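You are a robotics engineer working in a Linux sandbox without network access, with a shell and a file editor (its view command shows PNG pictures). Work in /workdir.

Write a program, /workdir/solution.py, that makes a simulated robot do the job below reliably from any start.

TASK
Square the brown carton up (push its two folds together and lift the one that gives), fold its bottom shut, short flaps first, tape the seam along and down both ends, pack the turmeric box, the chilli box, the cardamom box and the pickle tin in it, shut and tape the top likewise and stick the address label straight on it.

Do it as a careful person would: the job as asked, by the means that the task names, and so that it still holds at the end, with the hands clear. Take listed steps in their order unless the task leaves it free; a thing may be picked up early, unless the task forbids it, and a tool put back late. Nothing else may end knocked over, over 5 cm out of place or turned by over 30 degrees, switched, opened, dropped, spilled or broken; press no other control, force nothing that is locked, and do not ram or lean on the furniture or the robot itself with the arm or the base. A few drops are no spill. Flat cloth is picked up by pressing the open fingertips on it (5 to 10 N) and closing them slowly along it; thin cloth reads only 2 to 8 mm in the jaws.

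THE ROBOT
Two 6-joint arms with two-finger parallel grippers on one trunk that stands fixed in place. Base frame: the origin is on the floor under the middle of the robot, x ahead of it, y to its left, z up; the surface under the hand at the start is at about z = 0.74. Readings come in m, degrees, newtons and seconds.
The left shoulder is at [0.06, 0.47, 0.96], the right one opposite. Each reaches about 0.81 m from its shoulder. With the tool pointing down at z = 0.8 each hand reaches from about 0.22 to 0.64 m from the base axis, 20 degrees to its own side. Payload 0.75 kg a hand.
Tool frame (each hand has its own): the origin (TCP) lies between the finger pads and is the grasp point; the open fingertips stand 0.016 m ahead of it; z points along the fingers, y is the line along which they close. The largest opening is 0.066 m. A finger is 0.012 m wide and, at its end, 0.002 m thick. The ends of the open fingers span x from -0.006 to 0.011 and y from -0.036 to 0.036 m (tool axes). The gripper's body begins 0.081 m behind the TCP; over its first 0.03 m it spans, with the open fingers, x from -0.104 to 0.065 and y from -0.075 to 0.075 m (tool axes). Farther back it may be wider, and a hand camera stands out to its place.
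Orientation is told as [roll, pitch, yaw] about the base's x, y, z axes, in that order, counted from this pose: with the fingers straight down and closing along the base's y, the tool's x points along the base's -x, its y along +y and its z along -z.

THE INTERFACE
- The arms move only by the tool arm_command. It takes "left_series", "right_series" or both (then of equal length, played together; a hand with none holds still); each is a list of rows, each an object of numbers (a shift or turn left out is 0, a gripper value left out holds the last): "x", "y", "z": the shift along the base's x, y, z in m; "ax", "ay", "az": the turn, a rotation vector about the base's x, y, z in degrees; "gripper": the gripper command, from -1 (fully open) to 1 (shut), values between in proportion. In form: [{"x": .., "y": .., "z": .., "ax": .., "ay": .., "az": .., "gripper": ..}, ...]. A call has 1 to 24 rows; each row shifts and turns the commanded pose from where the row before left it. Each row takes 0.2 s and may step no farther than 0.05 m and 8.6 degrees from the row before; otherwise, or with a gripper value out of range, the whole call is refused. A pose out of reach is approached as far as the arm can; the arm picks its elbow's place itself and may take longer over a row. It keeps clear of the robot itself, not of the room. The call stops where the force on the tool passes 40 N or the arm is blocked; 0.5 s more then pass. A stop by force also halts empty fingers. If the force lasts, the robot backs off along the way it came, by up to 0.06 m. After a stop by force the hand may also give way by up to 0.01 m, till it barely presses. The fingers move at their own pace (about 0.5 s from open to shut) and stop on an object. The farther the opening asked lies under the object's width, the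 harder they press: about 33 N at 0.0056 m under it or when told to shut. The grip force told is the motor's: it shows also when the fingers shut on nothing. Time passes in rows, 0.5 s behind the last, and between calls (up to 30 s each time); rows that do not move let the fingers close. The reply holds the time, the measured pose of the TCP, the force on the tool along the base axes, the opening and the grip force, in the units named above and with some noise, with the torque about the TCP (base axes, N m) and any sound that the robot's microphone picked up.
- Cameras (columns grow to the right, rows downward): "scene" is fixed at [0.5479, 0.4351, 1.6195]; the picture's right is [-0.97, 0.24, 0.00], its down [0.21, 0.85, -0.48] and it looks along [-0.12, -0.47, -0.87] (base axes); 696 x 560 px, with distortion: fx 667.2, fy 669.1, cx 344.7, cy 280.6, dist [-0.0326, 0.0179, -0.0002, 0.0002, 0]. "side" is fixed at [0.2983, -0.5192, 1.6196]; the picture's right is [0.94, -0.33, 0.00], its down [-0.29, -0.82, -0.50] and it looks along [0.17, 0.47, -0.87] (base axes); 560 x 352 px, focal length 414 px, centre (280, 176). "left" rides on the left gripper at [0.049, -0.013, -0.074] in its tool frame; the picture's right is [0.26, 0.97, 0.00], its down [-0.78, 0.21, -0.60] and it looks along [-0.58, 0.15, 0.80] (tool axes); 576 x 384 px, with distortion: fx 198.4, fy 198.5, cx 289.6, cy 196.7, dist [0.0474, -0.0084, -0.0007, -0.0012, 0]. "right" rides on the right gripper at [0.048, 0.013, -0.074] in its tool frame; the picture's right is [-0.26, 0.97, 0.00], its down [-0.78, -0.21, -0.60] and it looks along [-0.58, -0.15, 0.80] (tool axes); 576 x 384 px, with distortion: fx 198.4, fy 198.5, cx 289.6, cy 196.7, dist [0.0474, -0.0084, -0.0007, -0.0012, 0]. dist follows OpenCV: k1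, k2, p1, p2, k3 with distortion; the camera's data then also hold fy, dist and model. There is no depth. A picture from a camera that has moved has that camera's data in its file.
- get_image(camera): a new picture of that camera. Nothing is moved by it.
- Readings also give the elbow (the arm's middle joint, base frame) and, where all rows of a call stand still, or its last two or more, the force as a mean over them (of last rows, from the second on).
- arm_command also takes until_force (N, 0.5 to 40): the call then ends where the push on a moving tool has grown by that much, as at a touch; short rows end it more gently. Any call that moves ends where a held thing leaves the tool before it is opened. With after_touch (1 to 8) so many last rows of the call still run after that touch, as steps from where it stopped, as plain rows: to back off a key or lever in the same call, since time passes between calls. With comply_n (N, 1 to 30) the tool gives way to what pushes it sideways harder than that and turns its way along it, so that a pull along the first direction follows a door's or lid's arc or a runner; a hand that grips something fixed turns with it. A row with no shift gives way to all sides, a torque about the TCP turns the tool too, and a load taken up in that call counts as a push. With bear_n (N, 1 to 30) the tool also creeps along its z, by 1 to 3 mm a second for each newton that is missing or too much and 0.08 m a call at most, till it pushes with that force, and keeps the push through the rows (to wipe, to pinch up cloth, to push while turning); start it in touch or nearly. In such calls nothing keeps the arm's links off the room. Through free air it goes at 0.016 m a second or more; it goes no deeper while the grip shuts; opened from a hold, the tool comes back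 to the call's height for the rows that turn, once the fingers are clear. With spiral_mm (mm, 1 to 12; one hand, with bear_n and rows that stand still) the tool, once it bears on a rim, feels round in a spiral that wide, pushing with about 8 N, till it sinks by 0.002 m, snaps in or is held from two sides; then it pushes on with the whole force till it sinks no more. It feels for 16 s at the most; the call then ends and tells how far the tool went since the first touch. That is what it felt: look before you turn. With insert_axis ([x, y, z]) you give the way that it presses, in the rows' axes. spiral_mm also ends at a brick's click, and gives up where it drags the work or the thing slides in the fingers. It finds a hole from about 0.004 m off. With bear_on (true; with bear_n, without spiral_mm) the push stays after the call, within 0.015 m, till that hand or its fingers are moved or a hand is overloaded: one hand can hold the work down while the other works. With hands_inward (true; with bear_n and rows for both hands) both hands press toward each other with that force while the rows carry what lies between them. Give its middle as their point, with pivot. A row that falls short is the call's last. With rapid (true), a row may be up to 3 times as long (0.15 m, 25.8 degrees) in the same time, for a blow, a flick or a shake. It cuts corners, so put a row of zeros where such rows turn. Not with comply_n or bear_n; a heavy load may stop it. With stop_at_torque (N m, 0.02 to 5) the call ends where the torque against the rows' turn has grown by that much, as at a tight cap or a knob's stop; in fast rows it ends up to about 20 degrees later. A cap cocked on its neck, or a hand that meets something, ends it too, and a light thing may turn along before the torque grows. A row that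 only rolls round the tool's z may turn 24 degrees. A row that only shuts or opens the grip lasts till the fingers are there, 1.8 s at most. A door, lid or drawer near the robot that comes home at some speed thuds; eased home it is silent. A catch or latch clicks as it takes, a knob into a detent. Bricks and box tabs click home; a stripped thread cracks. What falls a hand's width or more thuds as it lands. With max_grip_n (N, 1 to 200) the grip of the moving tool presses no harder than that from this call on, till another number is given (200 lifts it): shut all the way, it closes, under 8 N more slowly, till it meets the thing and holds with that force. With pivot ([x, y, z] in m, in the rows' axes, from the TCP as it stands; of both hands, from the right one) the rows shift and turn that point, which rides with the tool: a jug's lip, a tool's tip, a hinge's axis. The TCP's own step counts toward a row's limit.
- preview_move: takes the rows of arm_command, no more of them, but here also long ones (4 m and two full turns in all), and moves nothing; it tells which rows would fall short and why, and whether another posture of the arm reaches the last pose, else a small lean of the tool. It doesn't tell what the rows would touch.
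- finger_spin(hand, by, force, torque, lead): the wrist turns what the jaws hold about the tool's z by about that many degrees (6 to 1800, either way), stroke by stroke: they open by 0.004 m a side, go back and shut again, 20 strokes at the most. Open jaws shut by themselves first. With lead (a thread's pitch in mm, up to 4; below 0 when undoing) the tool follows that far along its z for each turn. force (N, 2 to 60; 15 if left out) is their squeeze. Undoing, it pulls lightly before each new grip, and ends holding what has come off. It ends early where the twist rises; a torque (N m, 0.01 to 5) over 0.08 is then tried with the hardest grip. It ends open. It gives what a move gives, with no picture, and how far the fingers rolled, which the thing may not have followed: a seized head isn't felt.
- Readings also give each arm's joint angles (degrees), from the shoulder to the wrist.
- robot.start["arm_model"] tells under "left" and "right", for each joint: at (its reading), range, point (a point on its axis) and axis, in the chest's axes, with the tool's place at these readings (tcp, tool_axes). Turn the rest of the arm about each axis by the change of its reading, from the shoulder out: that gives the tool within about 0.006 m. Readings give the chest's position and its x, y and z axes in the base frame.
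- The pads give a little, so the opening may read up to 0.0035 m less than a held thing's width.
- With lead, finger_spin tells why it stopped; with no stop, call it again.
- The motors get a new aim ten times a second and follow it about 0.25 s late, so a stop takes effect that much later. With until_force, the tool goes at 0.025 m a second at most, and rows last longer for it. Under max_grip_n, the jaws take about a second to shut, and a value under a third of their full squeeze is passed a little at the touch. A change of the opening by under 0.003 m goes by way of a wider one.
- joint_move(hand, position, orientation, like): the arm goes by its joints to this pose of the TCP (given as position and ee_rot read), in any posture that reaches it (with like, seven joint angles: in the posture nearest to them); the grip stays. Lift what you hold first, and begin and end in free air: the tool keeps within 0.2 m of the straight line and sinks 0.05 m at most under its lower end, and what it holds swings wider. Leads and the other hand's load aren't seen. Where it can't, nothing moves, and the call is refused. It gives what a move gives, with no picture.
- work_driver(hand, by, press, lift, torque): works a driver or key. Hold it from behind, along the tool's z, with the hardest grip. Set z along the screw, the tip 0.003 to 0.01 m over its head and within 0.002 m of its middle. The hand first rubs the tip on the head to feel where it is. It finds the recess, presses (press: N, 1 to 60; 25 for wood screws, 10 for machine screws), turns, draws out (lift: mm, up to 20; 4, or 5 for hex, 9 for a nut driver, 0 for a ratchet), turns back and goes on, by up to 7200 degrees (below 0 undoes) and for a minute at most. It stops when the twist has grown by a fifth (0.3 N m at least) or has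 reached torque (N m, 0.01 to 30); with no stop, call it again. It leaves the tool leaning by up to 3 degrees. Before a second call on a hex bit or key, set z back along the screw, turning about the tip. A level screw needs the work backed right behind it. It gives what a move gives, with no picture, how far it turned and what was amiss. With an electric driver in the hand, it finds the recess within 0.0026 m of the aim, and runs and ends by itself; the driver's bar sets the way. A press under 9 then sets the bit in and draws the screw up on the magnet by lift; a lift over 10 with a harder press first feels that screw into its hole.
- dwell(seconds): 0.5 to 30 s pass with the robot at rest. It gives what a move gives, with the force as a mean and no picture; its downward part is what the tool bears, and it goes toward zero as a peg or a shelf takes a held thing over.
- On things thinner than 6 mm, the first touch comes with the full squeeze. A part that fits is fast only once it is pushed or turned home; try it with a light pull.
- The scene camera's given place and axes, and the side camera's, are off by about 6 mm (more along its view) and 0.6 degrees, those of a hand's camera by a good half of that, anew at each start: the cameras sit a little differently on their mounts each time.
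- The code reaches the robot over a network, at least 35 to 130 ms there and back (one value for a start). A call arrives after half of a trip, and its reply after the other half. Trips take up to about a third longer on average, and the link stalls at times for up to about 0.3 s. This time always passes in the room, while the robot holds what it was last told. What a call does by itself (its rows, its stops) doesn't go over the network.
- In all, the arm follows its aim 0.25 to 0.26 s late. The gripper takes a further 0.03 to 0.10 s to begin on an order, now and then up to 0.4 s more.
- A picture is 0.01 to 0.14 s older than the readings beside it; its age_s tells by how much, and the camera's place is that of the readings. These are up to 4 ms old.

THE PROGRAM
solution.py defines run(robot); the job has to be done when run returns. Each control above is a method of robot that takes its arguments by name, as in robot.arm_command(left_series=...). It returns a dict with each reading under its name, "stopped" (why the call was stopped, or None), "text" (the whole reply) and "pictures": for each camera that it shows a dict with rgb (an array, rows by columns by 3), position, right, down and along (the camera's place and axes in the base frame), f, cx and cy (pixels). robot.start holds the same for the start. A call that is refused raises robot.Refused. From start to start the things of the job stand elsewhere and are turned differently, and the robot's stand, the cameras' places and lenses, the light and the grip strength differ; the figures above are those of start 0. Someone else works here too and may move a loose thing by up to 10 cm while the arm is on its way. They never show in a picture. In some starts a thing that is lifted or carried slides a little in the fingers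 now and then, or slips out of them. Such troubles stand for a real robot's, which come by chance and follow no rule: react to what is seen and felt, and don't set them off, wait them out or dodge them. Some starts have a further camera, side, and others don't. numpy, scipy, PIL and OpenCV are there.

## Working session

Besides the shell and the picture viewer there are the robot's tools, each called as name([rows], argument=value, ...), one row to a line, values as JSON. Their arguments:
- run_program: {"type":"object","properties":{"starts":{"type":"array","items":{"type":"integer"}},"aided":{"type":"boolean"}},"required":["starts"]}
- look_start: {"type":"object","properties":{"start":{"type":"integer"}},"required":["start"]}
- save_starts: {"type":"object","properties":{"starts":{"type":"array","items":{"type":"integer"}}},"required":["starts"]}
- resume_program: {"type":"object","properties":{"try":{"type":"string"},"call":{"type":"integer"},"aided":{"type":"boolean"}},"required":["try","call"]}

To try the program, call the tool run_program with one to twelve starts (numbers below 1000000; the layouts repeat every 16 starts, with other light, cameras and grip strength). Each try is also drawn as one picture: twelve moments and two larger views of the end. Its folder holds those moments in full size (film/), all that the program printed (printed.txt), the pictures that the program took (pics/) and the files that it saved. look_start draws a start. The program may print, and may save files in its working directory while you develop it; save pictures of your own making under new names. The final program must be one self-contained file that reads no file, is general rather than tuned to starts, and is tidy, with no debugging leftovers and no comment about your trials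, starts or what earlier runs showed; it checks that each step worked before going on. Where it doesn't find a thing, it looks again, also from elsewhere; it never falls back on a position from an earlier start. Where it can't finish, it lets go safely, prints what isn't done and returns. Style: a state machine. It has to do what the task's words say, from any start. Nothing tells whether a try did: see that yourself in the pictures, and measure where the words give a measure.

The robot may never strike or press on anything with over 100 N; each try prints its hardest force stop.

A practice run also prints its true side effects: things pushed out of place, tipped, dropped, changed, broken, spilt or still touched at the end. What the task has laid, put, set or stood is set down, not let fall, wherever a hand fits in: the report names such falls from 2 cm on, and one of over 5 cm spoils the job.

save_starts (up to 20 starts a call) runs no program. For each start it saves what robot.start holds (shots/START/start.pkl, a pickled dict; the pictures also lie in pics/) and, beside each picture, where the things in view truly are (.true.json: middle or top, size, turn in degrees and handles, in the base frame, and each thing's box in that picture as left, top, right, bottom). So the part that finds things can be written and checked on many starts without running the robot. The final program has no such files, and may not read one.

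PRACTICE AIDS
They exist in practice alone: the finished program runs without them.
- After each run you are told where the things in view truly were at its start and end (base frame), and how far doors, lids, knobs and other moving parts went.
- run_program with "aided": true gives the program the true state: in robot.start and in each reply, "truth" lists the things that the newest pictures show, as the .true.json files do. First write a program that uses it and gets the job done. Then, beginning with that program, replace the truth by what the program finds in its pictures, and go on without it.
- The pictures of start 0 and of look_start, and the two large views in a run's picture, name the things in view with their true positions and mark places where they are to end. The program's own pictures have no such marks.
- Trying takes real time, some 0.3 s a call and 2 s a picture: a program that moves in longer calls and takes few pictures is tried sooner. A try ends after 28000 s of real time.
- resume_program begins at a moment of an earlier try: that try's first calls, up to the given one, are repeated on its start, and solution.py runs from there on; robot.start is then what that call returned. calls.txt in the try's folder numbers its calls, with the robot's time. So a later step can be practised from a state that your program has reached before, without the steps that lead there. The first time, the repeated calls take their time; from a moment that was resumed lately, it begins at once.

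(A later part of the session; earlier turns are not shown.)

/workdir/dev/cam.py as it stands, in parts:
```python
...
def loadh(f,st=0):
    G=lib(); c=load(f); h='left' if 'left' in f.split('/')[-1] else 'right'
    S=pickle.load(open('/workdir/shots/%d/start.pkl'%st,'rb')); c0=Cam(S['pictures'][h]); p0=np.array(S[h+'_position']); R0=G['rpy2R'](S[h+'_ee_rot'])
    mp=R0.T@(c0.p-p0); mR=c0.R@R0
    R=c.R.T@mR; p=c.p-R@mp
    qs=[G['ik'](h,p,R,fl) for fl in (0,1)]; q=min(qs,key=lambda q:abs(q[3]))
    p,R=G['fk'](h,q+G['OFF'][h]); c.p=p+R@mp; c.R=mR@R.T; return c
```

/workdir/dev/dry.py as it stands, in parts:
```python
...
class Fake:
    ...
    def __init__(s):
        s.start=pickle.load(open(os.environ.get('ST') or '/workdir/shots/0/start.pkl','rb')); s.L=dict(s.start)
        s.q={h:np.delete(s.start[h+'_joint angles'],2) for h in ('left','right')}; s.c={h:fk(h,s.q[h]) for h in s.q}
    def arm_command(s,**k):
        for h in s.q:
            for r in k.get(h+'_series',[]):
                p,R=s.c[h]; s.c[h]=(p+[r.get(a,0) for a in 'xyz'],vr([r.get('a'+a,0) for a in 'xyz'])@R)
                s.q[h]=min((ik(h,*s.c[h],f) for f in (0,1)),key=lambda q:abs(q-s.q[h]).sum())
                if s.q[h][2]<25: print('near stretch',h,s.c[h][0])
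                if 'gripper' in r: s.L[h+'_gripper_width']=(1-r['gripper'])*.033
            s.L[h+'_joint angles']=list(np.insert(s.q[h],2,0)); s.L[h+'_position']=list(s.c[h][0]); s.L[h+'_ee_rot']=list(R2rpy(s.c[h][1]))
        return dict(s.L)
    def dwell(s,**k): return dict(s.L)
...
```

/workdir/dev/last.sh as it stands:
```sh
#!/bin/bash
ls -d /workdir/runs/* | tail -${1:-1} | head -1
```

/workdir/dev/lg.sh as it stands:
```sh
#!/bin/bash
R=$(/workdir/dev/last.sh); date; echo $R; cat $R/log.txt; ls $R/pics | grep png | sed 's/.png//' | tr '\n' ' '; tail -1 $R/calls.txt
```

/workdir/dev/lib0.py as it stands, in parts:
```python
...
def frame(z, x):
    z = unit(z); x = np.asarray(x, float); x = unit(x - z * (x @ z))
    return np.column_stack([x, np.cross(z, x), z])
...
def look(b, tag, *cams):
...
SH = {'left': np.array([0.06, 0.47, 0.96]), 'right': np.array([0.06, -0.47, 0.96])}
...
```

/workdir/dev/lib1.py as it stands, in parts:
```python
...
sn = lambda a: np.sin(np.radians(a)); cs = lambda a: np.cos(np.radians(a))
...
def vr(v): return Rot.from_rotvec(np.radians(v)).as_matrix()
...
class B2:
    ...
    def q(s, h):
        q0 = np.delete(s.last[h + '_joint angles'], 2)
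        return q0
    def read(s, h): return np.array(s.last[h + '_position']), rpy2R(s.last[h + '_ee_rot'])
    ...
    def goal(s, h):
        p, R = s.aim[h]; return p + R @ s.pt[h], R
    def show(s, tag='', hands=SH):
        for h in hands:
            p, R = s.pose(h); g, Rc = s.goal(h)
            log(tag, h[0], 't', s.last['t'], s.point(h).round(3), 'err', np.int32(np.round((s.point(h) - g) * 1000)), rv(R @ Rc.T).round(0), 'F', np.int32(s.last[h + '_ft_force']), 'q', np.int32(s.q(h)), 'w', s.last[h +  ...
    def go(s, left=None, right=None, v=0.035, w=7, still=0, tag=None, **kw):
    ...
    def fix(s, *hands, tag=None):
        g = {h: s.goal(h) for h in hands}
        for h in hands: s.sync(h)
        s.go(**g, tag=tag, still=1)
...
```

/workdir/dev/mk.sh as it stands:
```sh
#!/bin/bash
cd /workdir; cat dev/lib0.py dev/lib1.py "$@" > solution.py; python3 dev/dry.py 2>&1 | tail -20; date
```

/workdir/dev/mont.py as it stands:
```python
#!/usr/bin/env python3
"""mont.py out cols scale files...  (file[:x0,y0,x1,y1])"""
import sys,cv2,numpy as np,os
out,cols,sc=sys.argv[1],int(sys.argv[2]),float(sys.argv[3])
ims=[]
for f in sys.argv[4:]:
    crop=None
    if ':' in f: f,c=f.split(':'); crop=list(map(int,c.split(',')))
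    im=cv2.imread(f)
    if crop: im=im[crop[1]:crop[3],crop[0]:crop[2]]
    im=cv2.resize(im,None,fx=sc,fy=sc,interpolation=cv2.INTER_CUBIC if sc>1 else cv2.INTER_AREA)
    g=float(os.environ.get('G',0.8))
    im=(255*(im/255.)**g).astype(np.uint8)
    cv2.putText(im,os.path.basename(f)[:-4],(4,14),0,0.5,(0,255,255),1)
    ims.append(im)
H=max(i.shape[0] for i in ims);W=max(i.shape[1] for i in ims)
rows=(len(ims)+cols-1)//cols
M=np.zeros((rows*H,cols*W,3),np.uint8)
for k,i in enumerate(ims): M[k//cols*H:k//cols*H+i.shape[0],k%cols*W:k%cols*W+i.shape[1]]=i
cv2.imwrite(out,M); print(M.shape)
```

View /workdir/v/a.png

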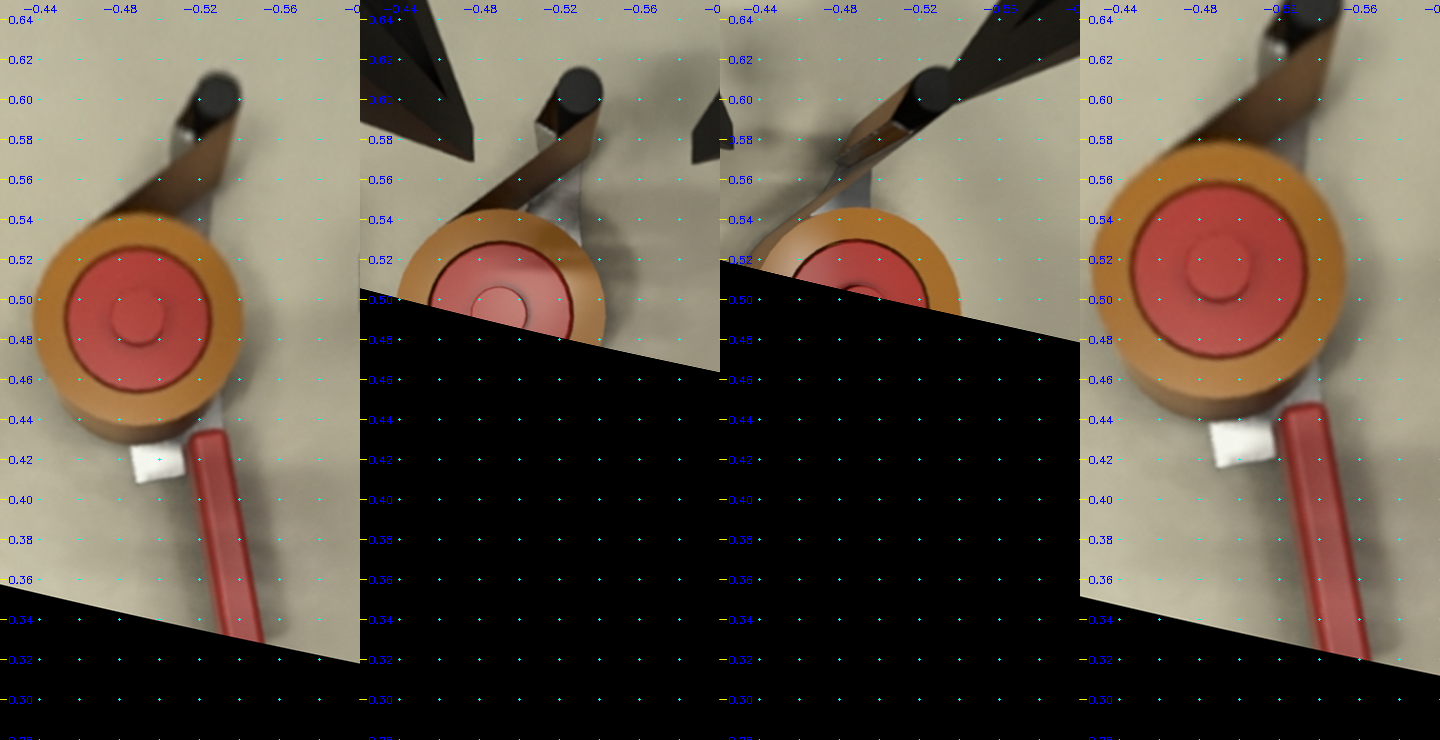

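```bash
cd /workdir
cat > dev/e7.py <<'E'
def run(robot):
    b = B2(robot)
    X=0.446; yA=0.035; yB=-0.205; yC=-0.375; Z=0.743
    RR=lambda a: frame([0,sn(a),-cs(a)],[0,-1,-1])
    RL=lambda a: frame([0,-sn(a),-cs(a)],[0,1,-1])
    b.go(left=[([.313,yA+0.012,0.86],RL(0),.05),([.313,yA+0.012,0.79],None)], right=[([X,yC-0.015,0.9],RR(18),.05),([X,yC-0.015,0.79],None)])
    b.fix('left','right')
    b.go(left=[([.313,yA+0.012,0.75],None),([.313,yA+0.2,0.75],None),([.313,yA+0.18,0.83],None),([X,yA+0.012,0.81],RL(5)),([X,yA+0.012,0.75],None),([X,yA+0.2,0.75],None),([X,yA+0.006,0.77],RL(20))],v=.02)
    b.go(left=([X,yA+0.006,0.742],None), right=([X,yC-0.012,0.745],None),v=.01,tag='down')
    b.go(right=([X,yC+0.018,0.746],None),v=.004); b.show('push')
    yB=-.196; r=.161
    def arc(a,r=r): return ([X,yB-r*cs(a),Z+r*sn(a)],RR(min(18+a*.8,70)))
    b.go(right=[arc(a) for a in (5,10,20,30)],v=.008,tag=30); look(b,30,'side')
    b.go(left=([X,yA+0.006,0.745],RL(46)),right=arc(45),v=.008,tag=45); look(b,45,'side')
    yB=-.203
    b.go(right=[arc(a,.158) for a in (60,75)],v=.01,tag=75); look(b,75,'side')
    b.go(left=([X,yA+0.006,0.755],RL(53)),right=[arc(a,.158) for a in (90,)],v=.01,tag=90); look(b,90,'side','scene')
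    for a in (80,70,60):
        b.go(right=arc(a,.158),v=.01); look(b,a,'side')
    b.go(right=[arc(a,.158) for a in (75,90)],v=.01,tag=90)
    b.go(left=([X,yA+0.02,0.785],RL(70)),v=.01)
    b.go(right=[arc(a,.158) for a in (100,110)],v=.01,tag=110); look(b,110,'side')
    for a in (100,90,80,70):
        b.go(right=arc(a,.158),v=.01); look(b,a,'side')
E
dev/mk.sh dev/e7.py
```

```text
 dry ok
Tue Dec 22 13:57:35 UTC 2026
```

run_program(starts=[0], aided=true)

```text
start 0: the program ran to its end; ended at 45 s after 34 calls; force stops 0; side effects: pa carton is still touched; pa carton right is still touched; pa carton left is still touched; pa label is still touched; pa carton does not stay where it was left; picture: runs/012_start0/film.png
truly, at the start (base frame, m): brown carton middle [0.446, -0.085, 0.742], turned -90.0 degrees; turmeric box middle [0.313, 0.108, 0.757], turned -90.0 degrees; brown carton inside top [0.401, -0.085, 0.828], turned -90.0 degrees; chilli box middle [0.371, 0.229, 0.757], turned -142.0 degrees; cardamom box middle [0.453, 0.101, 0.755], turned 70.0 degrees; pickle tin middle [0.473, 0.26, 0.761], turned 174.0 degrees; address label middle [0.566, 0.165, 0.815], turned -90.0 degrees; brown carton left bottom flap middle [0.356, -0.05, 0.749], turned to 0.0 degrees (shut 90.0, open 0.0); brown carton front bottom flap middle [0.352, -0.085, 0.742], turned to 0.0 degrees (shut 90.0, open 0.0); brown carton left wall middle [0.446, -0.05, 0.749], turned to 2.0 degrees (shut 90.0, open 0.0); brown carton back bottom flap middle [0.352, -0.255, 0.752], turned to 0.0 degrees (shut 90.0, open 0.0); brown carton back wall middle [0.446, -0.255, 0.752], turned to 178.0 degrees (shut 90.0, open 0.0); brown carton left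 top flap middle [0.536, -0.05, 0.749], turned to 0.0 degrees (shut 90.0, open 0.0); brown carton front top flap middle [0.54, -0.085, 0.742], turned to 0.0 degrees (shut 90.0, open 0.0); brown carton back top flap middle [0.54, -0.255, 0.752], turned to 0.0 degrees (shut 90.0, open 0.0); label feeder middle [0.592, 0.165, 0.777], turned -90.0 degrees
truly, at the end (base frame, m): brown carton middle [0.438, -0.067, 0.767], turned -91.0 degrees; turmeric box middle [0.294, 0.26, 0.757], turned -56.0 degrees; brown carton inside top [0.395, -0.078, 0.854], turned -91.0 degrees; chilli box middle [0.38, 0.263, 0.757], turned -139.0 degrees; cardamom box middle [0.448, 0.252, 0.755], turned 71.0 degrees; pickle tin middle [0.483, 0.314, 0.761], turned 155.0 degrees; address label middle [0.566, 0.165, 0.815], turned -90.0 degrees; brown carton right wall middle [0.438, -0.224, 0.829], turned to 72.3 degrees (shut 90.0, open 0.0); brown carton left wall middle [0.441, 0.017, 0.862], turned to 72.3 degrees (shut 90.0, open 0.0); brown carton right top flap middle [0.528, -0.225, 0.827], turned to -0.0 degrees (shut 90.0, open 0.0); brown carton left bottom flap middle [0.352, 0.018, 0.864], turned to 0.0 degrees (shut 90.0, open 0.0); brown carton right bottom flap middle [0.348, -0.223, 0.831], turned to -0.0 degrees (shut 90.0, open 0.0); brown carton left top flap middle [0.531, 0.016, 0.86], turned to 0.0 degrees (shut 90.0, open 0.0); brown carton back wall middle [0.441, -0.14, 0.924], turned to 107.7 degrees (shut 90.0, open 0.0); brown carton front bottom flap middle [0.345, -0.066, 0.769], turned to 0.6 degrees (shut 90.0, open 0.0); brown carton back top flap middle [0.535, -0.141, 0.922], turned to 0.0 degrees (shut 90.0, open 0.0)
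truly, parts that move: brown carton left bottom flap turns from 90 (shut) to 0 (open) degrees: 0 at the start, 0 to 0 on the way, 0 at the end; brown carton front bottom flap turns from 90 (shut) to 0 (open) degrees: 0 at the start, 0 to 0.6 on the way, 0.6 at the end; brown carton left wall turns from 90 (shut) to 0 (open) degrees: 2 at the start, 2 to 113.5 on the way, 72.3 at the end; brown carton back bottom flap turns from 90 (shut) to 0 (open) degrees: 0 at the start, 0 to 0 on the way, 0 at the end; brown carton back wall turns from 90 (shut) to 0 (open) degrees: 178 at the start, 66.5 to 178 on the way, 107.7 at the end; brown carton left top flap turns from 90 (shut) to 0 (open) degrees: 0 at the start, 0 to 0 on the way, 0 at the end; brown carton front top flap turns from 90 (shut) to 0 (open) degrees: 0 at the start, 0 to 0.1 on the way, 0.1 at the end; brown carton back top flap turns from 90 (shut) to 0 (open) degrees: 0 at the start, 0 to 0 on the way, 0 at the end
```

```bash
cd /workdir && dev/lg.sh
```

```text
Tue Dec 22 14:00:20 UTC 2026
/workdir/runs/012_start0
down l t 19.1 [0.444 0.042 0.744] err [-2  1  2] [-1.  0.  0.] F [-1  2  4] q [ 41  51  70  23  49 -58] w 0.05  
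down r t 19.1 [ 0.445 -0.388  0.743] err [-1 -1 -2] [-0.  0. -0.] F [-1  0  2] q [   3   30  111   24   43 -105] w 0.05  
push l t 21.2 [0.445 0.042 0.744] err [-1  1  2] [-1.  0.  0.] F [-4  4  7] q [ 41  51  70  23  49 -58] w 0.0504  
push r t 21.2 [ 0.449 -0.375  0.743] err [  3 -18  -3] [-1. -0. -1.] F [-6 -8  3] q [   5   31  110   24   41 -103] w 0.05  
30 r t 24.2 [ 0.45  -0.35   0.824] err [  4 -15   0] [-1. -0. -2.] F [ 0 -6 -1] q [  -2   25  111   48   59 -122] w 0.05  
LOOK 30  bbf=0 bw=149 fbf=0 lbf=0 ltf=0 lw=30 rbf=0 rtf=0 | brown carton [0.447, -0.081, 0.742] yaw -90.0 tilt 0 | red tape gun [0.455, -0.506, 0.769] yaw 10.0 tilt 0 
45 l t 26.1 [0.448 0.042 0.753] err [2 1 8] [-0. -1. -0.] F [ 0  2 13] q [  33   48   86   75   41 -112] w 0.0502  
45 r t 26.1 [ 0.452 -0.322  0.861] err [  6 -12   4] [-0. -0. -2.] F [-6 -6  4] q [  -2   25  110   58   68 -127] w 0.0501  
LOOK 45  bbf=0 btf=0 bw=131 fbf=0 lbf=0 ltf=0 lw=49 rbf=0 rtf=0 | brown carton [0.449, -0.082, 0.748] yaw -90.0 tilt 3 
75 r t 28.5 [ 0.454 -0.251  0.903] err [ 8 -8  8] [ 1.  0. -2.] F [-4 -4  4] q [   3   27  110   76   75 -132] w 0.0497  
LOOK 75  bbf=0 bw=101 fbf=0 lbf=0 ltf=0 lw=78 rbf=0 rtf=0 rw=78 | brown carton [0.449, -0.084, 0.749] yaw -90.0 tilt 3 
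90 l t 30.2 [0.446 0.034 0.766] err [ 0 -7 11] [-1. -1.  0.] F [ 5 -4  8] q [  32   48   88   88   45 -124] w 0.0502  
90 r t 30.2 [ 0.451 -0.207  0.903] err [ 5 -4  2] [-0.  0. -1.] F [-3 -2 -2] q [  10   27  109   79   71 -130] w 0.0498  
LOOK 90  bw=81 fbf=0 ftf=0 lbf=0 ltf=0 lw=98 rbf=0 rtf=0 rw=98 | brown carton [0.445, -0.089, 0.756] yaw -90.0 tilt 6 
LOOK 80  btf=0 bw=90 fbf=0 lbf=0 ltf=0 lw=89 rbf=0 rtf=0 rw=89 | brown carton [0.445, -0.089, 0.756] yaw -90.0 tilt 6 
LOOK 70  btf=0 bw=100 fbf=0 lbf=0 ltf=0 lw=79 rbf=0 rtf=0 rw=79 | brown carton [0.444, -0.089, 0.755] yaw -90.0 tilt 6 
LOOK 60  btf=0 bw=109 fbf=0 lbf=0 ltf=0 lw=70 rbf=0 rtf=0 rw=70 | brown carton [0.444, -0.089, 0.755] yaw -91.0 tilt 6 
90 r t 36.6 [ 0.451 -0.207  0.902] err [ 5 -4  1] [-0.  0. -1.] F [-3 -3 -4] q [  10   27  109   79   71 -130] w 0.0498  
110 r t 40.0 [ 0.451 -0.154  0.886] err [ 5 -5 -6] [-1.  1. -1.] F [-8 -5  3] q [  17   30  106   84   65 -130] w 0.0498  
LOOK 110  bw=66 fbf=0 ftf=0 lbf=0 ltf=0 lw=113 rbf=0 rtf=0 rw=113 | brown carton [0.44, -0.067, 0.766] yaw -90.0 tilt 9 
LOOK 100  bw=77 fbf=0 ftf=0 lbf=0 ltf=0 lw=102 rbf=0 rtf=0 rw=102 | brown carton [0.439, -0.068, 0.769] yaw -90.0 tilt 7 
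LOOK 90  btf=0 bw=88 fbf=0 lbf=0 ltf=0 lw=91 rbf=0 rtf=0 rw=91 | brown carton [0.438, -0.068, 0.771] yaw -91.0 tilt 6 
LOOK 80  btf=0 bw=100 fbf=0 lbf=0 ltf=0 lw=79 rbf=0 rtf=0 rw=79 | brown carton [0.438, -0.068, 0.772] yaw -91.0 tilt 5 
LOOK 70  btf=0 bw=107 fbf=0 lbf=0 ltf=0 lw=72 rbf=0 rtf=0 rw=72 | brown carton [0.438, -0.067, 0.767] yaw -91.0 tilt 8 
000_left 000_right 000_scene 000_side 012_side 014_side 017_side 019_side 020_scene 022_side 024_side 026_side 031_side 033_side 036_side 038_side 040_side 34 45.1 s get_image
```

```bash
cd /workdir && P=runs/012_start0/pics; python3 dev/mont.py v/a.png 3 1 $P/014_side.png $P/019_side.png $P/020_scene.png:100,30,660,382 $P/026_side.png $P/031_side.png $P/040_side.png
```

```text
(704, 1680, 3)
```

View /workdir/v/a.png

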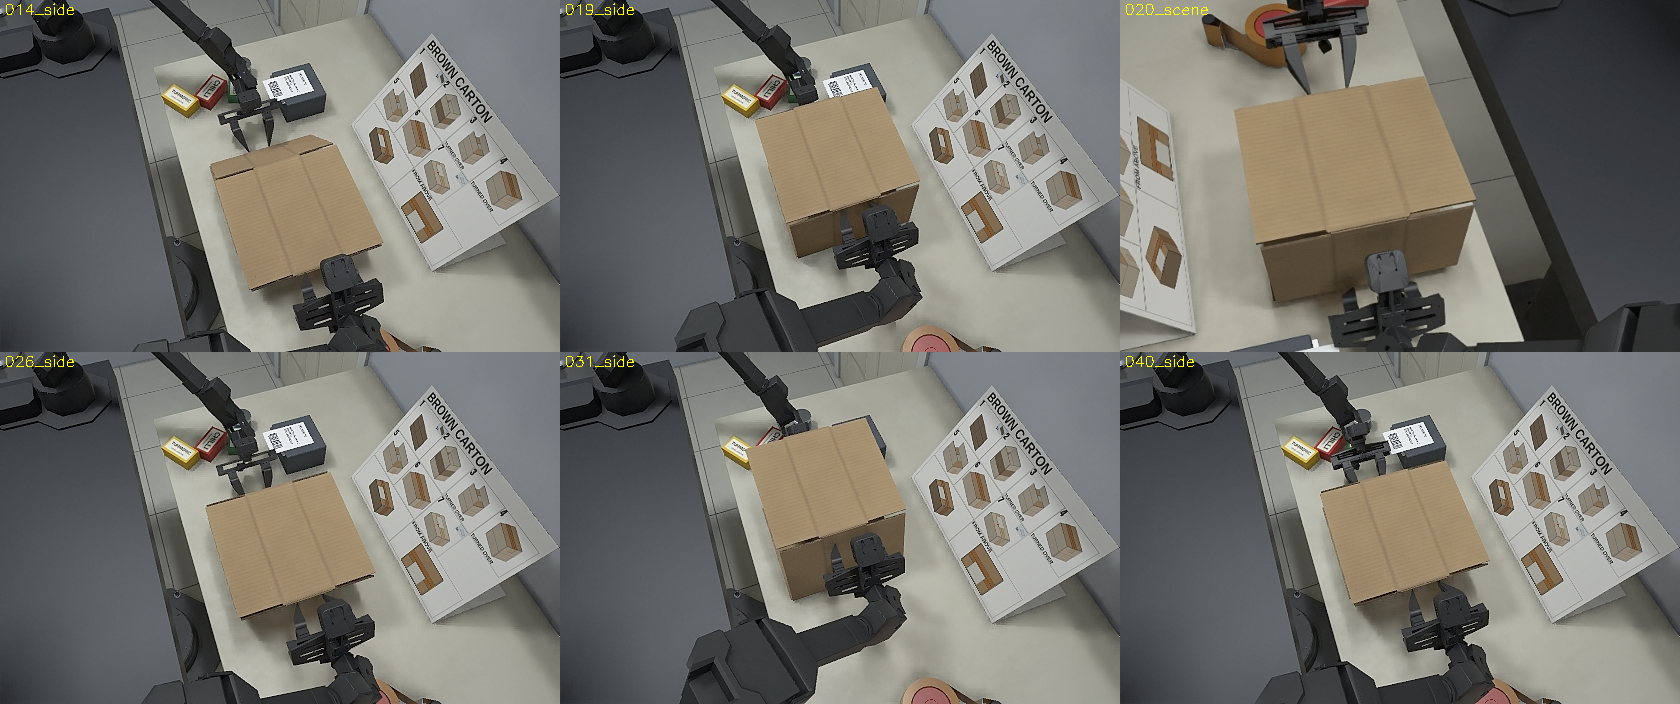

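```bash
cd /workdir && cat >> dev/lib1.py <<'E'
def carry(b, c, steps, **kw):
    """steps: list of (shift, rotvec) applied in turn to both hands about the point c"""
    c = np.array(c, float); W = {h: [] for h in SH}; cur = {h: b.goal(h) for h in SH}
    for d, r in steps:
        d = np.array(d, float); r = np.array(r, float); n = max(1, int(np.ceil(np.linalg.norm(r) / 6)))
        for i in range(n):
            Q = vr(r / n)
            for h in SH:
                p, R = cur[h]; cur[h] = (c + Q @ (p - c) + d / n, Q @ R); W[h].append(cur[h])
            c = c + d / n
    return b.go(**W, **kw)
def by(b, h, d, *a): return (b.goal(h)[0] + d, None) + a
E
cat > dev/e8.py <<'E'
def run(robot):
    b = B2(robot)
    b.go(right=by(b,'right',[0,.02,0.01]))
    carry(b,[.44,-.1,.85],[([-.02,-.02,.07],[0,0,0]),([0,0,0],[0,90,0])],v=.02,tag='up'); look(b,'up','side','scene')
    carry(b,[.44,-.1,.85],[([0,0,-.045],[0,0,0])],v=.01,tag='dn'); look(b,'dn','side')
    for k in range(4):
        b.go(right=by(b,'right',[0.003,-.008,0]),left=by(b,'left',[-0.003,.008,0]),v=.005); look(b,k,'side')
    b.go(right=by(b,'right',[0,-.03,0]),left=by(b,'left',[0,.03,0]),v=.005); look(b,k,'side','scene')
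    robot.dwell(seconds=15); look(b,'dw','side')
E
cat dev/lib0.py dev/lib1.py dev/e8.py > solution.py
```

```text
(no output)
```

resume_program(try="012_start0", call=33, aided=true)

```text
start 0: the program ran to its end; ended at 74 s after 19 calls; force stops 0; side effects: none; picture: runs/013_start0/film.png
truly, at the start (base frame, m): brown carton middle [0.446, -0.085, 0.742], turned -90.0 degrees; turmeric box middle [0.313, 0.108, 0.757], turned -90.0 degrees; brown carton inside top [0.401, -0.085, 0.828], turned -90.0 degrees; chilli box middle [0.371, 0.229, 0.757], turned -142.0 degrees; cardamom box middle [0.453, 0.101, 0.755], turned 70.0 degrees; pickle tin middle [0.473, 0.26, 0.761], turned 174.0 degrees; address label middle [0.566, 0.165, 0.815], turned -90.0 degrees; brown carton left bottom flap middle [0.356, -0.05, 0.749], turned to 0.0 degrees (shut 90.0, open 0.0); brown carton front bottom flap middle [0.352, -0.085, 0.742], turned to 0.0 degrees (shut 90.0, open 0.0); brown carton left wall middle [0.446, -0.05, 0.749], turned to 2.0 degrees (shut 90.0, open 0.0); brown carton back bottom flap middle [0.352, -0.255, 0.752], turned to 0.0 degrees (shut 90.0, open 0.0); brown carton back wall middle [0.446, -0.255, 0.752], turned to 178.0 degrees (shut 90.0, open 0.0); brown carton left top flap middle [0.536, -0.05, 0.749], turned to 0.0 degrees (shut 90.0, open 0.0); brown carton front top flap middle [0.54, -0.085, 0.742], turned to 0.0 degrees (shut 90.0, open 0.0); brown carton back top flap middle [0.54, -0.255, 0.752], turned to 0.0 degrees (shut 90.0, open 0.0); label feeder middle [0.592, 0.165, 0.777], turned -90.0 degrees
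truly, at the end (base frame, m): brown carton middle [0.407, -0.083, 0.876], turned -92.0 degrees; turmeric box middle [0.294, 0.26, 0.757], turned -56.0 degrees; brown carton inside top [0.493, -0.086, 0.921], turned -92.0 degrees; chilli box middle [0.38, 0.263, 0.757], turned -139.0 degrees; cardamom box middle [0.448, 0.252, 0.755], turned 71.0 degrees; pickle tin middle [0.483, 0.314, 0.761], turned 155.0 degrees; address label middle [0.566, 0.165, 0.815], turned -90.0 degrees; brown carton right wall middle [0.478, -0.244, 0.876], turned to 63.9 degrees (shut 90.0, open 0.0); brown carton right top flap middle [0.478, -0.244, 0.787], turned to -0.0 degrees (shut 90.0, open 0.0); brown carton right bottom flap middle [0.478, -0.244, 0.966], turned to -0.0 degrees (shut 90.0, open 0.0); brown carton left wall middle [0.488, -0.001, 0.876], turned to 63.9 degrees (shut 90.0, open 0.0); red tape gun middle [0.455, -0.506, 0.769], turned 10.0 degrees; brown carton back wall middle [0.56, -0.163, 0.876], turned to 116.1 degrees (shut 90.0, open 0.0); brown carton left bottom flap middle [0.488, -0.001, 0.966], turned to 0.0 degrees (shut 90.0, open 0.0); brown carton back top flap middle [0.56, -0.163, 0.783], turned to 0.7 degrees (shut 90.0, open 0.0); brown carton left top flap middle [0.488, -0.001, 0.787], turned to 0.0 degrees (shut 90.0, open 0.0)
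truly, parts that move: brown carton left bottom flap turns from 90 (shut) to 0 (open) degrees: 0 at the start, 0 to 0 on the way, 0 at the end; brown carton front bottom flap turns from 90 (shut) to 0 (open) degrees: 0 at the start, 0 to 0.6 on the way, 0.6 at the end; brown carton left wall turns from 90 (shut) to 0 (open) degrees: 2 at the start, 2 to 113.5 on the way, 63.9 at the end; brown carton back bottom flap turns from 90 (shut) to 0 (open) degrees: 0 at the start, 0 to 0 on the way, -0 at the end; brown carton back wall turns from 90 (shut) to 0 (open) degrees: 178 at the start, 66.5 to 178 on the way, 116.1 at the end; brown carton left top flap turns from 90 (shut) to 0 (open) degrees: 0 at the start, 0 to 0 on the way, 0 at the end; brown carton front top flap turns from 90 (shut) to 0 (open) degrees: 0 at the start, 0 to 1.1 on the way, 1.1 at the end; brown carton back top flap turns from 90 (shut) to 0 (open) degrees: 0 at the start, 0 to 0.7 on the way, 0.7 at the end
```

```bash
cd /workdir && dev/lg.sh
```

```text
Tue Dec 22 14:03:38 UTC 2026
/workdir/runs/013_start0
up l t 50.2 [0.353 0.034 0.917] err [ 3  0 -4] [2. 0. 1.] F [-5  2  2] q [ 31  40  98 101  83 -45] w 0.0499  
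up r t 50.2 [ 0.469 -0.259  0.903] err [-1 -2 -9] [-0.  1. -0.] F [-9 -1  2] q [  2  49  83  72 105 -39] w 0.05  
LOOK up  bbf=0 btf=0 bw=116 fbf=0 lbf=0 lw=63 rbf=0 rtf=0 rw=63 | brown carton [0.407, -0.083, 0.876] yaw -92.0 tilt 90 
dn l t 51.9 [0.351 0.035 0.873] err [ 1  1 -3] [2. 1. 1.] F [-6  2  4] q [ 31  47  97 102  84 -50] w 0.0499  
dn r t 51.9 [ 0.468 -0.259  0.859] err [-2 -2 -8] [-0.  2. -0.] F [-9  0  5] q [  2  55  81  72 104 -42] w 0.05  
LOOK dn  btf=0 bw=116 ftf=1 lbf=0 ltf=0 lw=63 rbf=0 rtf=0 rw=63 | brown carton [0.407, -0.083, 0.876] yaw -92.0 tilt 90 
LOOK 0  btf=0 bw=116 ftf=1 lbf=0 ltf=0 lw=63 rbf=0 rtf=0 rw=63 | brown carton [0.407, -0.083, 0.876] yaw -92.0 tilt 90 
LOOK 1  btf=0 bw=116 ftf=1 lbf=0 ltf=0 lw=63 rbf=0 rtf=0 rw=63 | brown carton [0.407, -0.083, 0.876] yaw -92.0 tilt 90 
LOOK 2  btf=0 bw=116 ftf=1 lbf=0 ltf=0 lw=63 rbf=0 rtf=0 rw=63 | brown carton [0.407, -0.083, 0.876] yaw -92.0 tilt 90 
LOOK 3  bbf=0 btf=0 bw=116 lbf=0 ltf=0 lw=63 rbf=0 rtf=0 rw=63 | brown carton [0.407, -0.083, 0.876] yaw -92.0 tilt 90 
LOOK 3  btf=0 bw=116 lbf=0 ltf=0 lw=63 rbf=0 rtf=0 rw=63 | brown carton [0.407, -0.083, 0.876] yaw -92.0 tilt 90 | red tape gun [0.455, -0.506, 0.769] yaw 10.0 tilt 0 
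LOOK dw  btf=0 bw=116 lbf=0 ltf=0 lw=63 rbf=0 rtf=0 rw=63 | brown carton [0.407, -0.083, 0.876] yaw -92.0 tilt 90 | red tape gun [0.455, -0.506, 0.769] yaw 10.0 tilt 0 
044_side 045_scene 047_side 049_side 051_side 053_side 056_side 058_side 059_scene 062_side 52 74.0 s get_image
```

View /workdir/runs/013_start0/film.png

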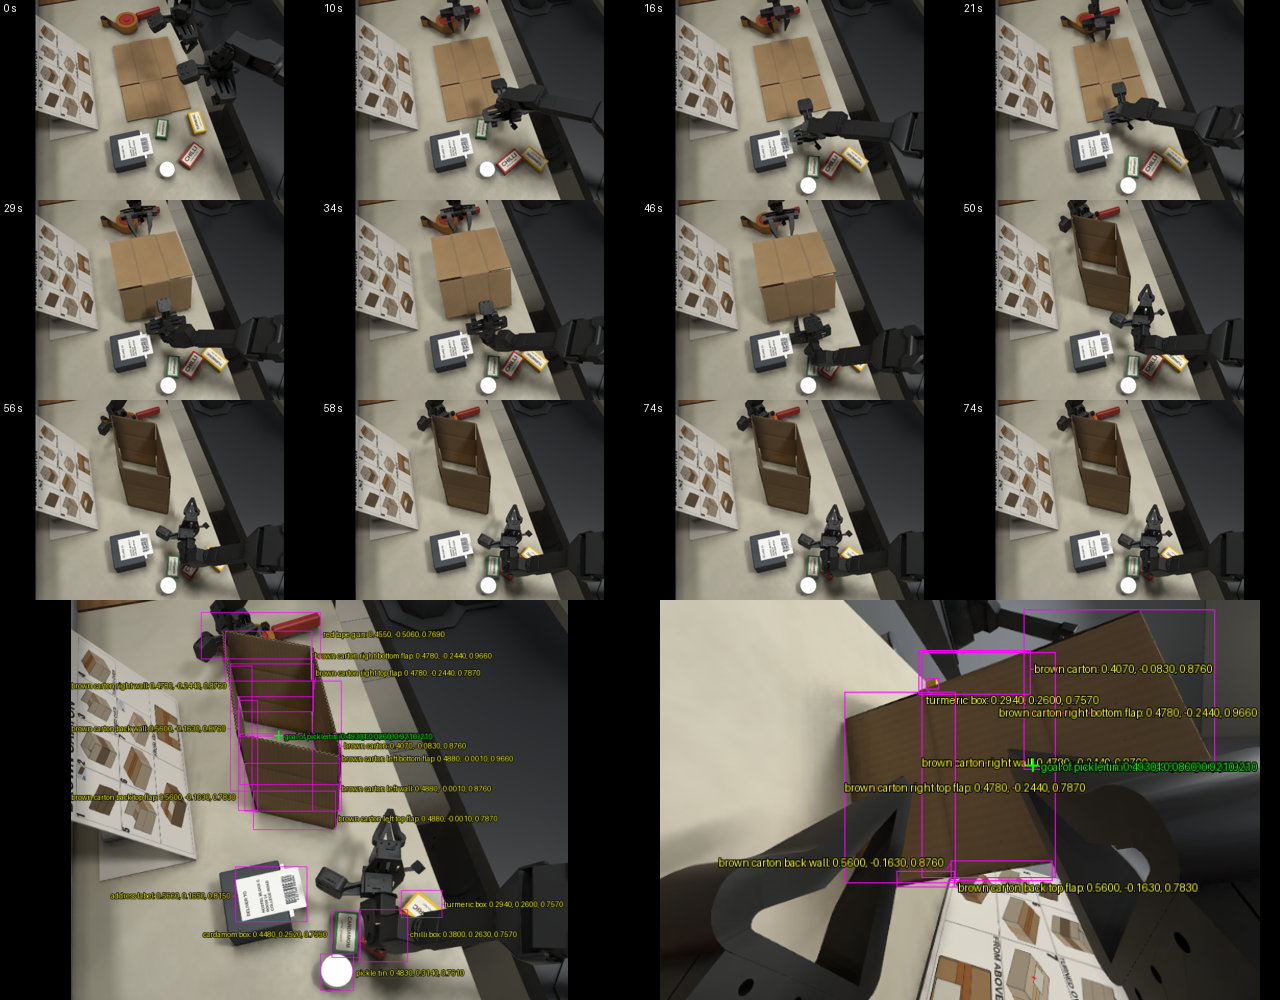

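```bash
cd /workdir
cat > dev/e9.py <<'E'
def run(robot):
    b = B2(robot)
    A=np.array([.411,.037,0]); B=np.array([.403,-.203,0]); d=np.array([cs(28),-sn(28),0]); Z=np.array([0,0,1.])
    b.go(left=[by(b,'left',[0,.03,.05]),([.38,.08,1.08],None)],right=[by(b,'right',[-.05,-.01,.05]),([.40,-.28,1.08],None)])
    R=frame(d-Z,-Z); pl=A+.075*d+Z*.985; pr=B+.075*d+Z*.985
    b.go(left=(pl-.06*R[:,2],R,.06),right=(pr-.06*R[:,2],R,.06)); b.fix('left','right')
    b.go(left=(pl,R),right=(pr,R),v=.015); b.go(left=(None,None,0),right=(None,None,0),tag='grip')
    b.go(left=by(b,'left',[-.04,0,.015]),right=by(b,'right',[-.04,0,.015])); look(b,'grip','side')
    c=(b.goal('left')[0]+b.goal('right')[0])/2
    def sh(a,yaw):
        d=np.array([cs(yaw),sn(yaw),0]); e=np.array([cs(yaw+180-a),sn(yaw+180-a),0]); R=frame(d-Z,-Z)
        return (c+.12*e,R),(c-.12*e,R)
    def path(a0,y0,a1,y1):
        P=[sh(a0+(a1-a0)*t,y0+(y1-y0)*t) for t in np.linspace(0,1,10)[1:]]
        b.go(left=[p[0] for p in P],right=[p[1] for p in P],v=.02,tag=a1); look(b,a1,'side')
    path(64,-28,110,5); path(110,5,150,30); path(150,30,90,0)
    b.go(left=by(b,'left',[0,0,-.015]),right=by(b,'right',[0,0,-.015]))
    b.go(left=(None,None,.06),right=(None,None,.06))
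    b.go(left=by(b,'left',[-.04,0,.06]),right=by(b,'right',[-.04,0,.06])); look(b,'rel','side','scene')
E
cat dev/lib0.py dev/lib1.py dev/e9.py > solution.py
```

```text
(no output)
```

resume_program(try="013_start0", call=51, aided=true)

```text
start 0: the program crashed; ended at 88 s after 9 calls; force stops 0; side effects: pa carton left bottom is still touched; pa carton right bottom is still touched; picture: runs/014_start0/film.png
truly, at the start (base frame, m): brown carton middle [0.446, -0.085, 0.742], turned -90.0 degrees; turmeric box middle [0.313, 0.108, 0.757], turned -90.0 degrees; brown carton inside top [0.401, -0.085, 0.828], turned -90.0 degrees; chilli box middle [0.371, 0.229, 0.757], turned -142.0 degrees; cardamom box middle [0.453, 0.101, 0.755], turned 70.0 degrees; pickle tin middle [0.473, 0.26, 0.761], turned 174.0 degrees; address label middle [0.566, 0.165, 0.815], turned -90.0 degrees; brown carton left bottom flap middle [0.356, -0.05, 0.749], turned to 0.0 degrees (shut 90.0, open 0.0); brown carton front bottom flap middle [0.352, -0.085, 0.742], turned to 0.0 degrees (shut 90.0, open 0.0); brown carton left wall middle [0.446, -0.05, 0.749], turned to 2.0 degrees (shut 90.0, open 0.0); brown carton back bottom flap middle [0.352, -0.255, 0.752], turned to 0.0 degrees (shut 90.0, open 0.0); brown carton back wall middle [0.446, -0.255, 0.752], turned to 178.0 degrees (shut 90.0, open 0.0); brown carton left top flap middle [0.536, -0.05, 0.749], turned to 0.0 degrees (shut 90.0, open 0.0); brown carton front top flap middle [0.54, -0.085, 0.742], turned to 0.0 degrees (shut 90.0, open 0.0); brown carton back top flap middle [0.54, -0.255, 0.752], turned to 0.0 degrees (shut 90.0, open 0.0); label feeder middle [0.592, 0.165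, 0.777], turned -90.0 degrees
truly, at the end (base frame, m): brown carton middle [0.357, -0.126, 0.892], turned -104.0 degrees; turmeric box middle [0.294, 0.26, 0.757], turned -56.0 degrees; brown carton inside top [0.441, -0.144, 0.939], turned -104.0 degrees; chilli box middle [0.38, 0.263, 0.757], turned -139.0 degrees; cardamom box middle [0.448, 0.252, 0.755], turned 71.0 degrees; pickle tin middle [0.483, 0.314, 0.761], turned 155.0 degrees; address label middle [0.566, 0.165, 0.815], turned -90.0 degrees; brown carton left bottom flap middle [0.472, 0.0, 0.976], turned to 4.4 degrees (shut 90.0, open 0.0); brown carton right bottom flap middle [0.414, -0.236, 0.989], turned to -3.9 degrees (shut 90.0, open 0.0); brown carton right wall middle [0.415, -0.238, 0.899], turned to 108.2 degrees (shut 90.0, open 0.0); brown carton left wall middle [0.473, -0.002, 0.886], turned to 108.2 degrees (shut 90.0, open 0.0); brown carton front bottom flap middle [0.356, -0.121, 0.986], turned to 0.5 degrees (shut 90.0, open 0.0); brown carton back bottom flap middle [0.529, -0.109, 0.987], turned to -0.0 degrees (shut 90.0, open 0.0); brown carton back wall middle [0.53, -0.114, 0.893], turned to 71.8 degrees (shut 90.0, open 0.0); brown carton right top flap middle [0.416, -0.244, 0.81], turned to -0.0 degrees (shut 90.0, open 0.0); brown carton left top flap middle [0.474, -0.008, 0.796], turned to 0.0 degrees (shut 90.0, open 0.0)
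truly, parts that move: brown carton left bottom flap turns from 90 (shut) to 0 (open) degrees: 0 at the start, 0 to 4.5 on the way, 4.4 at the end; brown carton front bottom flap turns from 90 (shut) to 0 (open) degrees: 0 at the start, 0 to 0.6 on the way, 0.5 at the end; brown carton left wall turns from 90 (shut) to 0 (open) degrees: 2 at the start, 2 to 108.2 on the way, 108.2 at the end; brown carton back bottom flap turns from 90 (shut) to 0 (open) degrees: 0 at the start, 0 to 0 on the way, -0 at the end; brown carton back wall turns from 90 (shut) to 0 (open) degrees: 178 at the start, 71.8 to 178 on the way, 71.8 at the end; brown carton left top flap turns from 90 (shut) to 0 (open) degrees: 0 at the start, 0 to 0 on the way, 0 at the end; brown carton front top flap turns from 90 (shut) to 0 (open) degrees: 0 at the start, 0 to 1.1 on the way, 1.1 at the end; brown carton back top flap turns from 90 (shut) to 0 (open) degrees: 0 at the start, 0 to 0.7 on the way, 0.7 at the end
Traceback (most recent call last):
  File "solution.py", line 182, in run
    path(64,-28,110,5); path(110,5,150,30); path(150,30,90,0)
                        ~~~~^^^^^^^^^^^^^^
  File "solution.py", line 181, in path
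    b.go(left=[p[0] for p in P],right=[p[1] for p in P],v=.02,tag=a1); look(b,a1,'side')
    ~~~~^^^^^^^^^^^^^^^^^^^^^^^^^^^^^^^^^^^^^^^^^^^^^^^^^^^^^^^^^^^^^
  File "solution.py", line 132, in go
    assert qs, ('unreachable', h, pi)
           ^^
AssertionError: ('unreachable', 'left', array([ 0.4646, -0.0077,  1.0127]))
```

```bash
cd /workdir && dev/lg.sh
```

```text
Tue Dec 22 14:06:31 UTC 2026
/workdir/runs/014_start0
grip l t 84.3 [0.48  0.    0.989] err [ 3 -2  4] [-0. -1. -0.] F [-3  4  2] q [ 52  29  71 -27  44  44] w 0.0024  
grip r t 84.3 [ 0.472 -0.238  0.985] err [2 0 0] [ 0. -0. -0.] F [1 2 4] q [ 48  13  95 -52  68  98] w 0.0028  
LOOK grip  bbf=0 bw=116 fbf=0 lbf=1 ltf=0 lw=63 rbf=-2 rtf=0 rw=63 | brown carton [0.365, -0.086, 0.892] yaw -91.0 tilt 90 
110 l t 87.9 [ 0.465 -0.003  0.997] err [ 0 -1 -3] [ 1. -0. -0.] F [-7 15 -3] q [ 61  44  41 -41  80  73] w 0.0025  
110 r t 87.9 [ 0.404 -0.237  1.006] err [ 2 -3  6] [ 1. -0. -1.] F [5 6 0] q [ 49  -8 119 -49  45  75] w 0.0025  
LOOK 110  bbf=0 bw=71 fbf=0 lbf=4 ltf=0 lw=108 rbf=-3 rtf=0 rw=108 | brown carton [0.357, -0.126, 0.892] yaw -104.0 tilt 88 
071_side 074_side 60 87.9 s get_image
```

```bash
cd /workdir && cat >> dev/lib1.py <<'E'
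class Rec:
    def __init__(s, r): s._r = r; s.start = r.start; s.Refused = r.Refused; s.f = open('q.txt', 'w')
    def __getattr__(s, n):
        def f(**k):
            o = getattr(s._r, n)(**k)
            if 'left_position' in o: print(json.dumps({k: v for k, v in o.items() if k.startswith(('left', 'right')) or k == 't'}, default=float), file=s.f, flush=True)
            return o
        return f
E
cat > dev/tail.py <<'E'
_run = run
def run(robot): _run(Rec(robot))
E
cat > dev/mk.sh <<'E'
#!/bin/bash
# mk.sh exp [run call]
cd /workdir; cat dev/lib0.py dev/lib1.py $1 dev/tail.py > solution.py; python3 dev/dry.py $2 $3 2>&1 | tail -8; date
E
python3 - <<'E'
s=open('/workdir/dev/dry.py').read()
s=s.replace("s.L=dict(s.start)","s.resume(); s.L=dict(s.start)").replace("    def arm_command","""    def resume(s):
        if len(sys.argv)<3: return
        import glob; R=glob.glob('/workdir/runs/'+sys.argv[1]+'*')[0]
        t=[float(l.split()[1]) for l in open(R+'/calls.txt') if l.split()[0]==sys.argv[2]][0]
        s.start.update([d for d in map(json.loads,open(R+'/q.txt')) if d['t']<=t+.11][-1])
    def arm_command""")
open('/workdir/dev/dry.py','w').write(s)
import json
json.dump({'t':87.9,'left_joint angles':[61,44,0,41,-41,80,73],'right_joint angles':[49,-8,0,119,-49,45,75]},open('/workdir/runs/014_start0/q.txt','w'))
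E
cat > dev/e9.py <<'E'
def run(robot):
    b = B2(robot); Z=np.array([0,0,1.])
    c=np.array([.41,-.09,1.0])
    def sh(a,yaw):
        d=np.array([cs(yaw),sn(yaw),0]); e=np.array([cs(yaw+180-a),sn(yaw+180-a),0]); R=frame(d-Z,-Z)
        return (c+.12*e,R),(c-.12*e,R)
    def path(a0,y0,a1,y1):
        P=[sh(a0+(a1-a0)*t,y0+(y1-y0)*t) for t in np.linspace(0,1,10)[1:]]
        b.go(left=[p[0] for p in P],right=[p[1] for p in P],v=.02,tag=a1); look(b,a1,'side')
    path(110,5,150,15); path(150,15,90,0)
    b.go(left=by(b,'left',[0,0,-.015]),right=by(b,'right',[0,0,-.015]))
    b.go(left=(None,None,.06),right=(None,None,.06))
    b.go(left=by(b,'left',[-.04,0,.06]),right=by(b,'right',[-.04,0,.06])); look(b,'rel','side')
    X=.42; Y=-.09; H=.923
    RR=lambda a: frame([0,sn(a),-cs(a)],[0,-1,-1])
    RL=lambda a: frame([0,-sn(a),-cs(a)],[0,1,-1])
    b.go(left=[([X,Y+.15,1.05],RL(50),.04),([X,Y+.135,H+.05],None)],right=[([X,Y-.15,1.05],RR(50),.04),([X,Y-.135,H+.05],None)])
    def fold(*A,r=.05):
        b.go(left=[([X,Y+.123-r*sn(a),H+.003+r*cs(a)],RL(50)) for a in A],right=[([X,Y-.123+r*sn(a),H+.003+r*cs(a)],RR(50)) for a in A],v=.01,tag=A[-1]); look(b,A[-1],'side')
    fold(0,20,40); fold(20,0); fold(20,40,65,90); fold(70,45,20); fold(45,70,90,110,130); look(b,'','scene'); fold(110,90,70,50,30)
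    robot.dwell(seconds=10); look(b,'dw','side')
E
dev/mk.sh dev/e9.py 014 59
```

```text
    ~~~~^^^^^^^^^^^^^^
  File "/workdir/solution.py", line 183, in path
    b.go(left=[p[0] for p in P],right=[p[1] for p in P],v=.02,tag=a1); look(b,a1,'side')
    ~~~~^^^^^^^^^^^^^^^^^^^^^^^^^^^^^^^^^^^^^^^^^^^^^^^^^^^^^^^^^^^^^
  File "/workdir/solution.py", line 132, in go
    assert qs, ('unreachable', h, pi)
           ^^
AssertionError: ('unreachable', 'left', array([ 0.4802, -0.0027,  1.0127]))
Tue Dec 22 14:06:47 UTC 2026
```

```bash
cd /workdir && python3 - <<'E'
s=open('dev/e9.py').read()
s=s.replace("c=np.array([.41,-.09,1.0])","c=np.array([.40,.02,1.0])").replace("path(110,5,150,15); path(150,15,90,0)","path(110,5,150,65); path(150,65,90,0)").replace("X=.42; Y=-.09","X=.40; Y=.02")
open('dev/e9.py','w').write(s)
E
dev/mk.sh dev/e9.py 014 59
```

```text
 dry ok
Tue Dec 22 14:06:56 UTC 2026
```

resume_program(try="014_start0", call=59, aided=true)

```text
start 0: the program ran to its end; ended at 128 s after 24 calls; force stops 0; side effects: none; picture: runs/015_start0/film.png
truly, at the start (base frame, m): brown carton middle [0.446, -0.085, 0.742], turned -90.0 degrees; turmeric box middle [0.313, 0.108, 0.757], turned -90.0 degrees; brown carton inside top [0.401, -0.085, 0.828], turned -90.0 degrees; chilli box middle [0.371, 0.229, 0.757], turned -142.0 degrees; cardamom box middle [0.453, 0.101, 0.755], turned 70.0 degrees; pickle tin middle [0.473, 0.26, 0.761], turned 174.0 degrees; address label middle [0.566, 0.165, 0.815], turned -90.0 degrees; brown carton left bottom flap middle [0.356, -0.05, 0.749], turned to 0.0 degrees (shut 90.0, open 0.0); brown carton front bottom flap middle [0.352, -0.085, 0.742], turned to 0.0 degrees (shut 90.0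, open 0.0); brown carton left wall middle [0.446, -0.05, 0.749], turned to 2.0 degrees (shut 90.0, open 0.0); brown carton back bottom flap middle [0.352, -0.255, 0.752], turned to 0.0 degrees (shut 90.0, open 0.0); brown carton back wall middle [0.446, -0.255, 0.752], turned to 178.0 degrees (shut 90.0, open 0.0); brown carton left top flap middle [0.536, -0.05, 0.749], turned to 0.0 degrees (shut 90.0, open 0.0); brown carton front top flap middle [0.54, -0.085, 0.742], turned to 0.0 degrees (shut 90.0, open 0.0); brown carton back top flap middle [0.54, -0.255, 0.752], turned to 0.0 degrees (shut 90.0, open 0.0); label feeder middle [0.592, 0.165, 0.777], turned -90.0 degrees
truly, at the end (base frame, m): brown carton middle [0.322, 0.022, 0.876], turned -89.0 degrees; turmeric box middle [0.294, 0.26, 0.757], turned -56.0 degrees; brown carton inside top [0.409, 0.023, 0.921], turned -89.0 degrees; chilli box middle [0.38, 0.263, 0.757], turned -139.0 degrees; cardamom box middle [0.448, 0.252, 0.755], turned 71.0 degrees; pickle tin middle [0.483, 0.314, 0.761], turned 155.0 degrees; address label middle [0.573, 0.206, 0.815], turned -151.0 degrees; brown carton left bottom flap middle [0.406, 0.104, 0.944], turned to 61.7 degrees (shut 90.0, open 0.0); brown carton right bottom flap middle [0.412, -0.064, 0.943], turned to 62.7 degrees (shut 90.0, open 0.0); brown carton right wall middle [0.411, -0.102, 0.876], turned to 87.6 degrees (shut 90.0, open 0.0); brown carton left wall middle [0.407, 0.142, 0.876], turned to 87.6 degrees (shut 90.0, open 0.0); brown carton front bottom flap middle [0.322, 0.022, 0.97], turned to -1.1 degrees (shut 90.0, open 0.0); brown carton back bottom flap middle [0.497, 0.018, 0.97], turned to -1.5 degrees (shut 90.0, open 0.0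); brown carton back wall middle [0.496, 0.018, 0.876], turned to 92.4 degrees (shut 90.0, open 0.0); brown carton right top flap middle [0.411, -0.102, 0.787], turned to -0.0 degrees (shut 90.0, open 0.0); brown carton left top flap middle [0.407, 0.142, 0.787], turned to -0.1 degrees (shut 90.0, open 0.0)
truly, parts that move: brown carton left bottom flap turns from 90 (shut) to 0 (open) degrees: 0 at the start, -0.7 to 117.1 on the way, 61.7 at the end; brown carton front bottom flap turns from 90 (shut) to 0 (open) degrees: 0 at the start, -1.2 to 0.6 on the way, -1.1 at the end; brown carton left wall turns from 90 (shut) to 0 (open) degrees: 2 at the start, 2 to 135 on the way, 87.6 at the end; brown carton back bottom flap turns from 90 (shut) to 0 (open) degrees: 0 at the start, -2 to 0 on the way, -1.5 at the end; brown carton back wall turns from 90 (shut) to 0 (open) degrees: 178 at the start, 45 to 178 on the way, 92.4 at the end; brown carton left top flap turns from 90 (shut) to 0 (open) degrees: 0 at the start, -0.1 to 0 on the way, -0.1 at the end; brown carton front top flap turns from 90 (shut) to 0 (open) degrees: 0 at the start, 0 to 0 on the way, 0 at the end; brown carton back top flap turns from 90 (shut) to 0 (open) degrees: 0 at the start, 0 to 0.7 on the way, 0.7 at the end
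```

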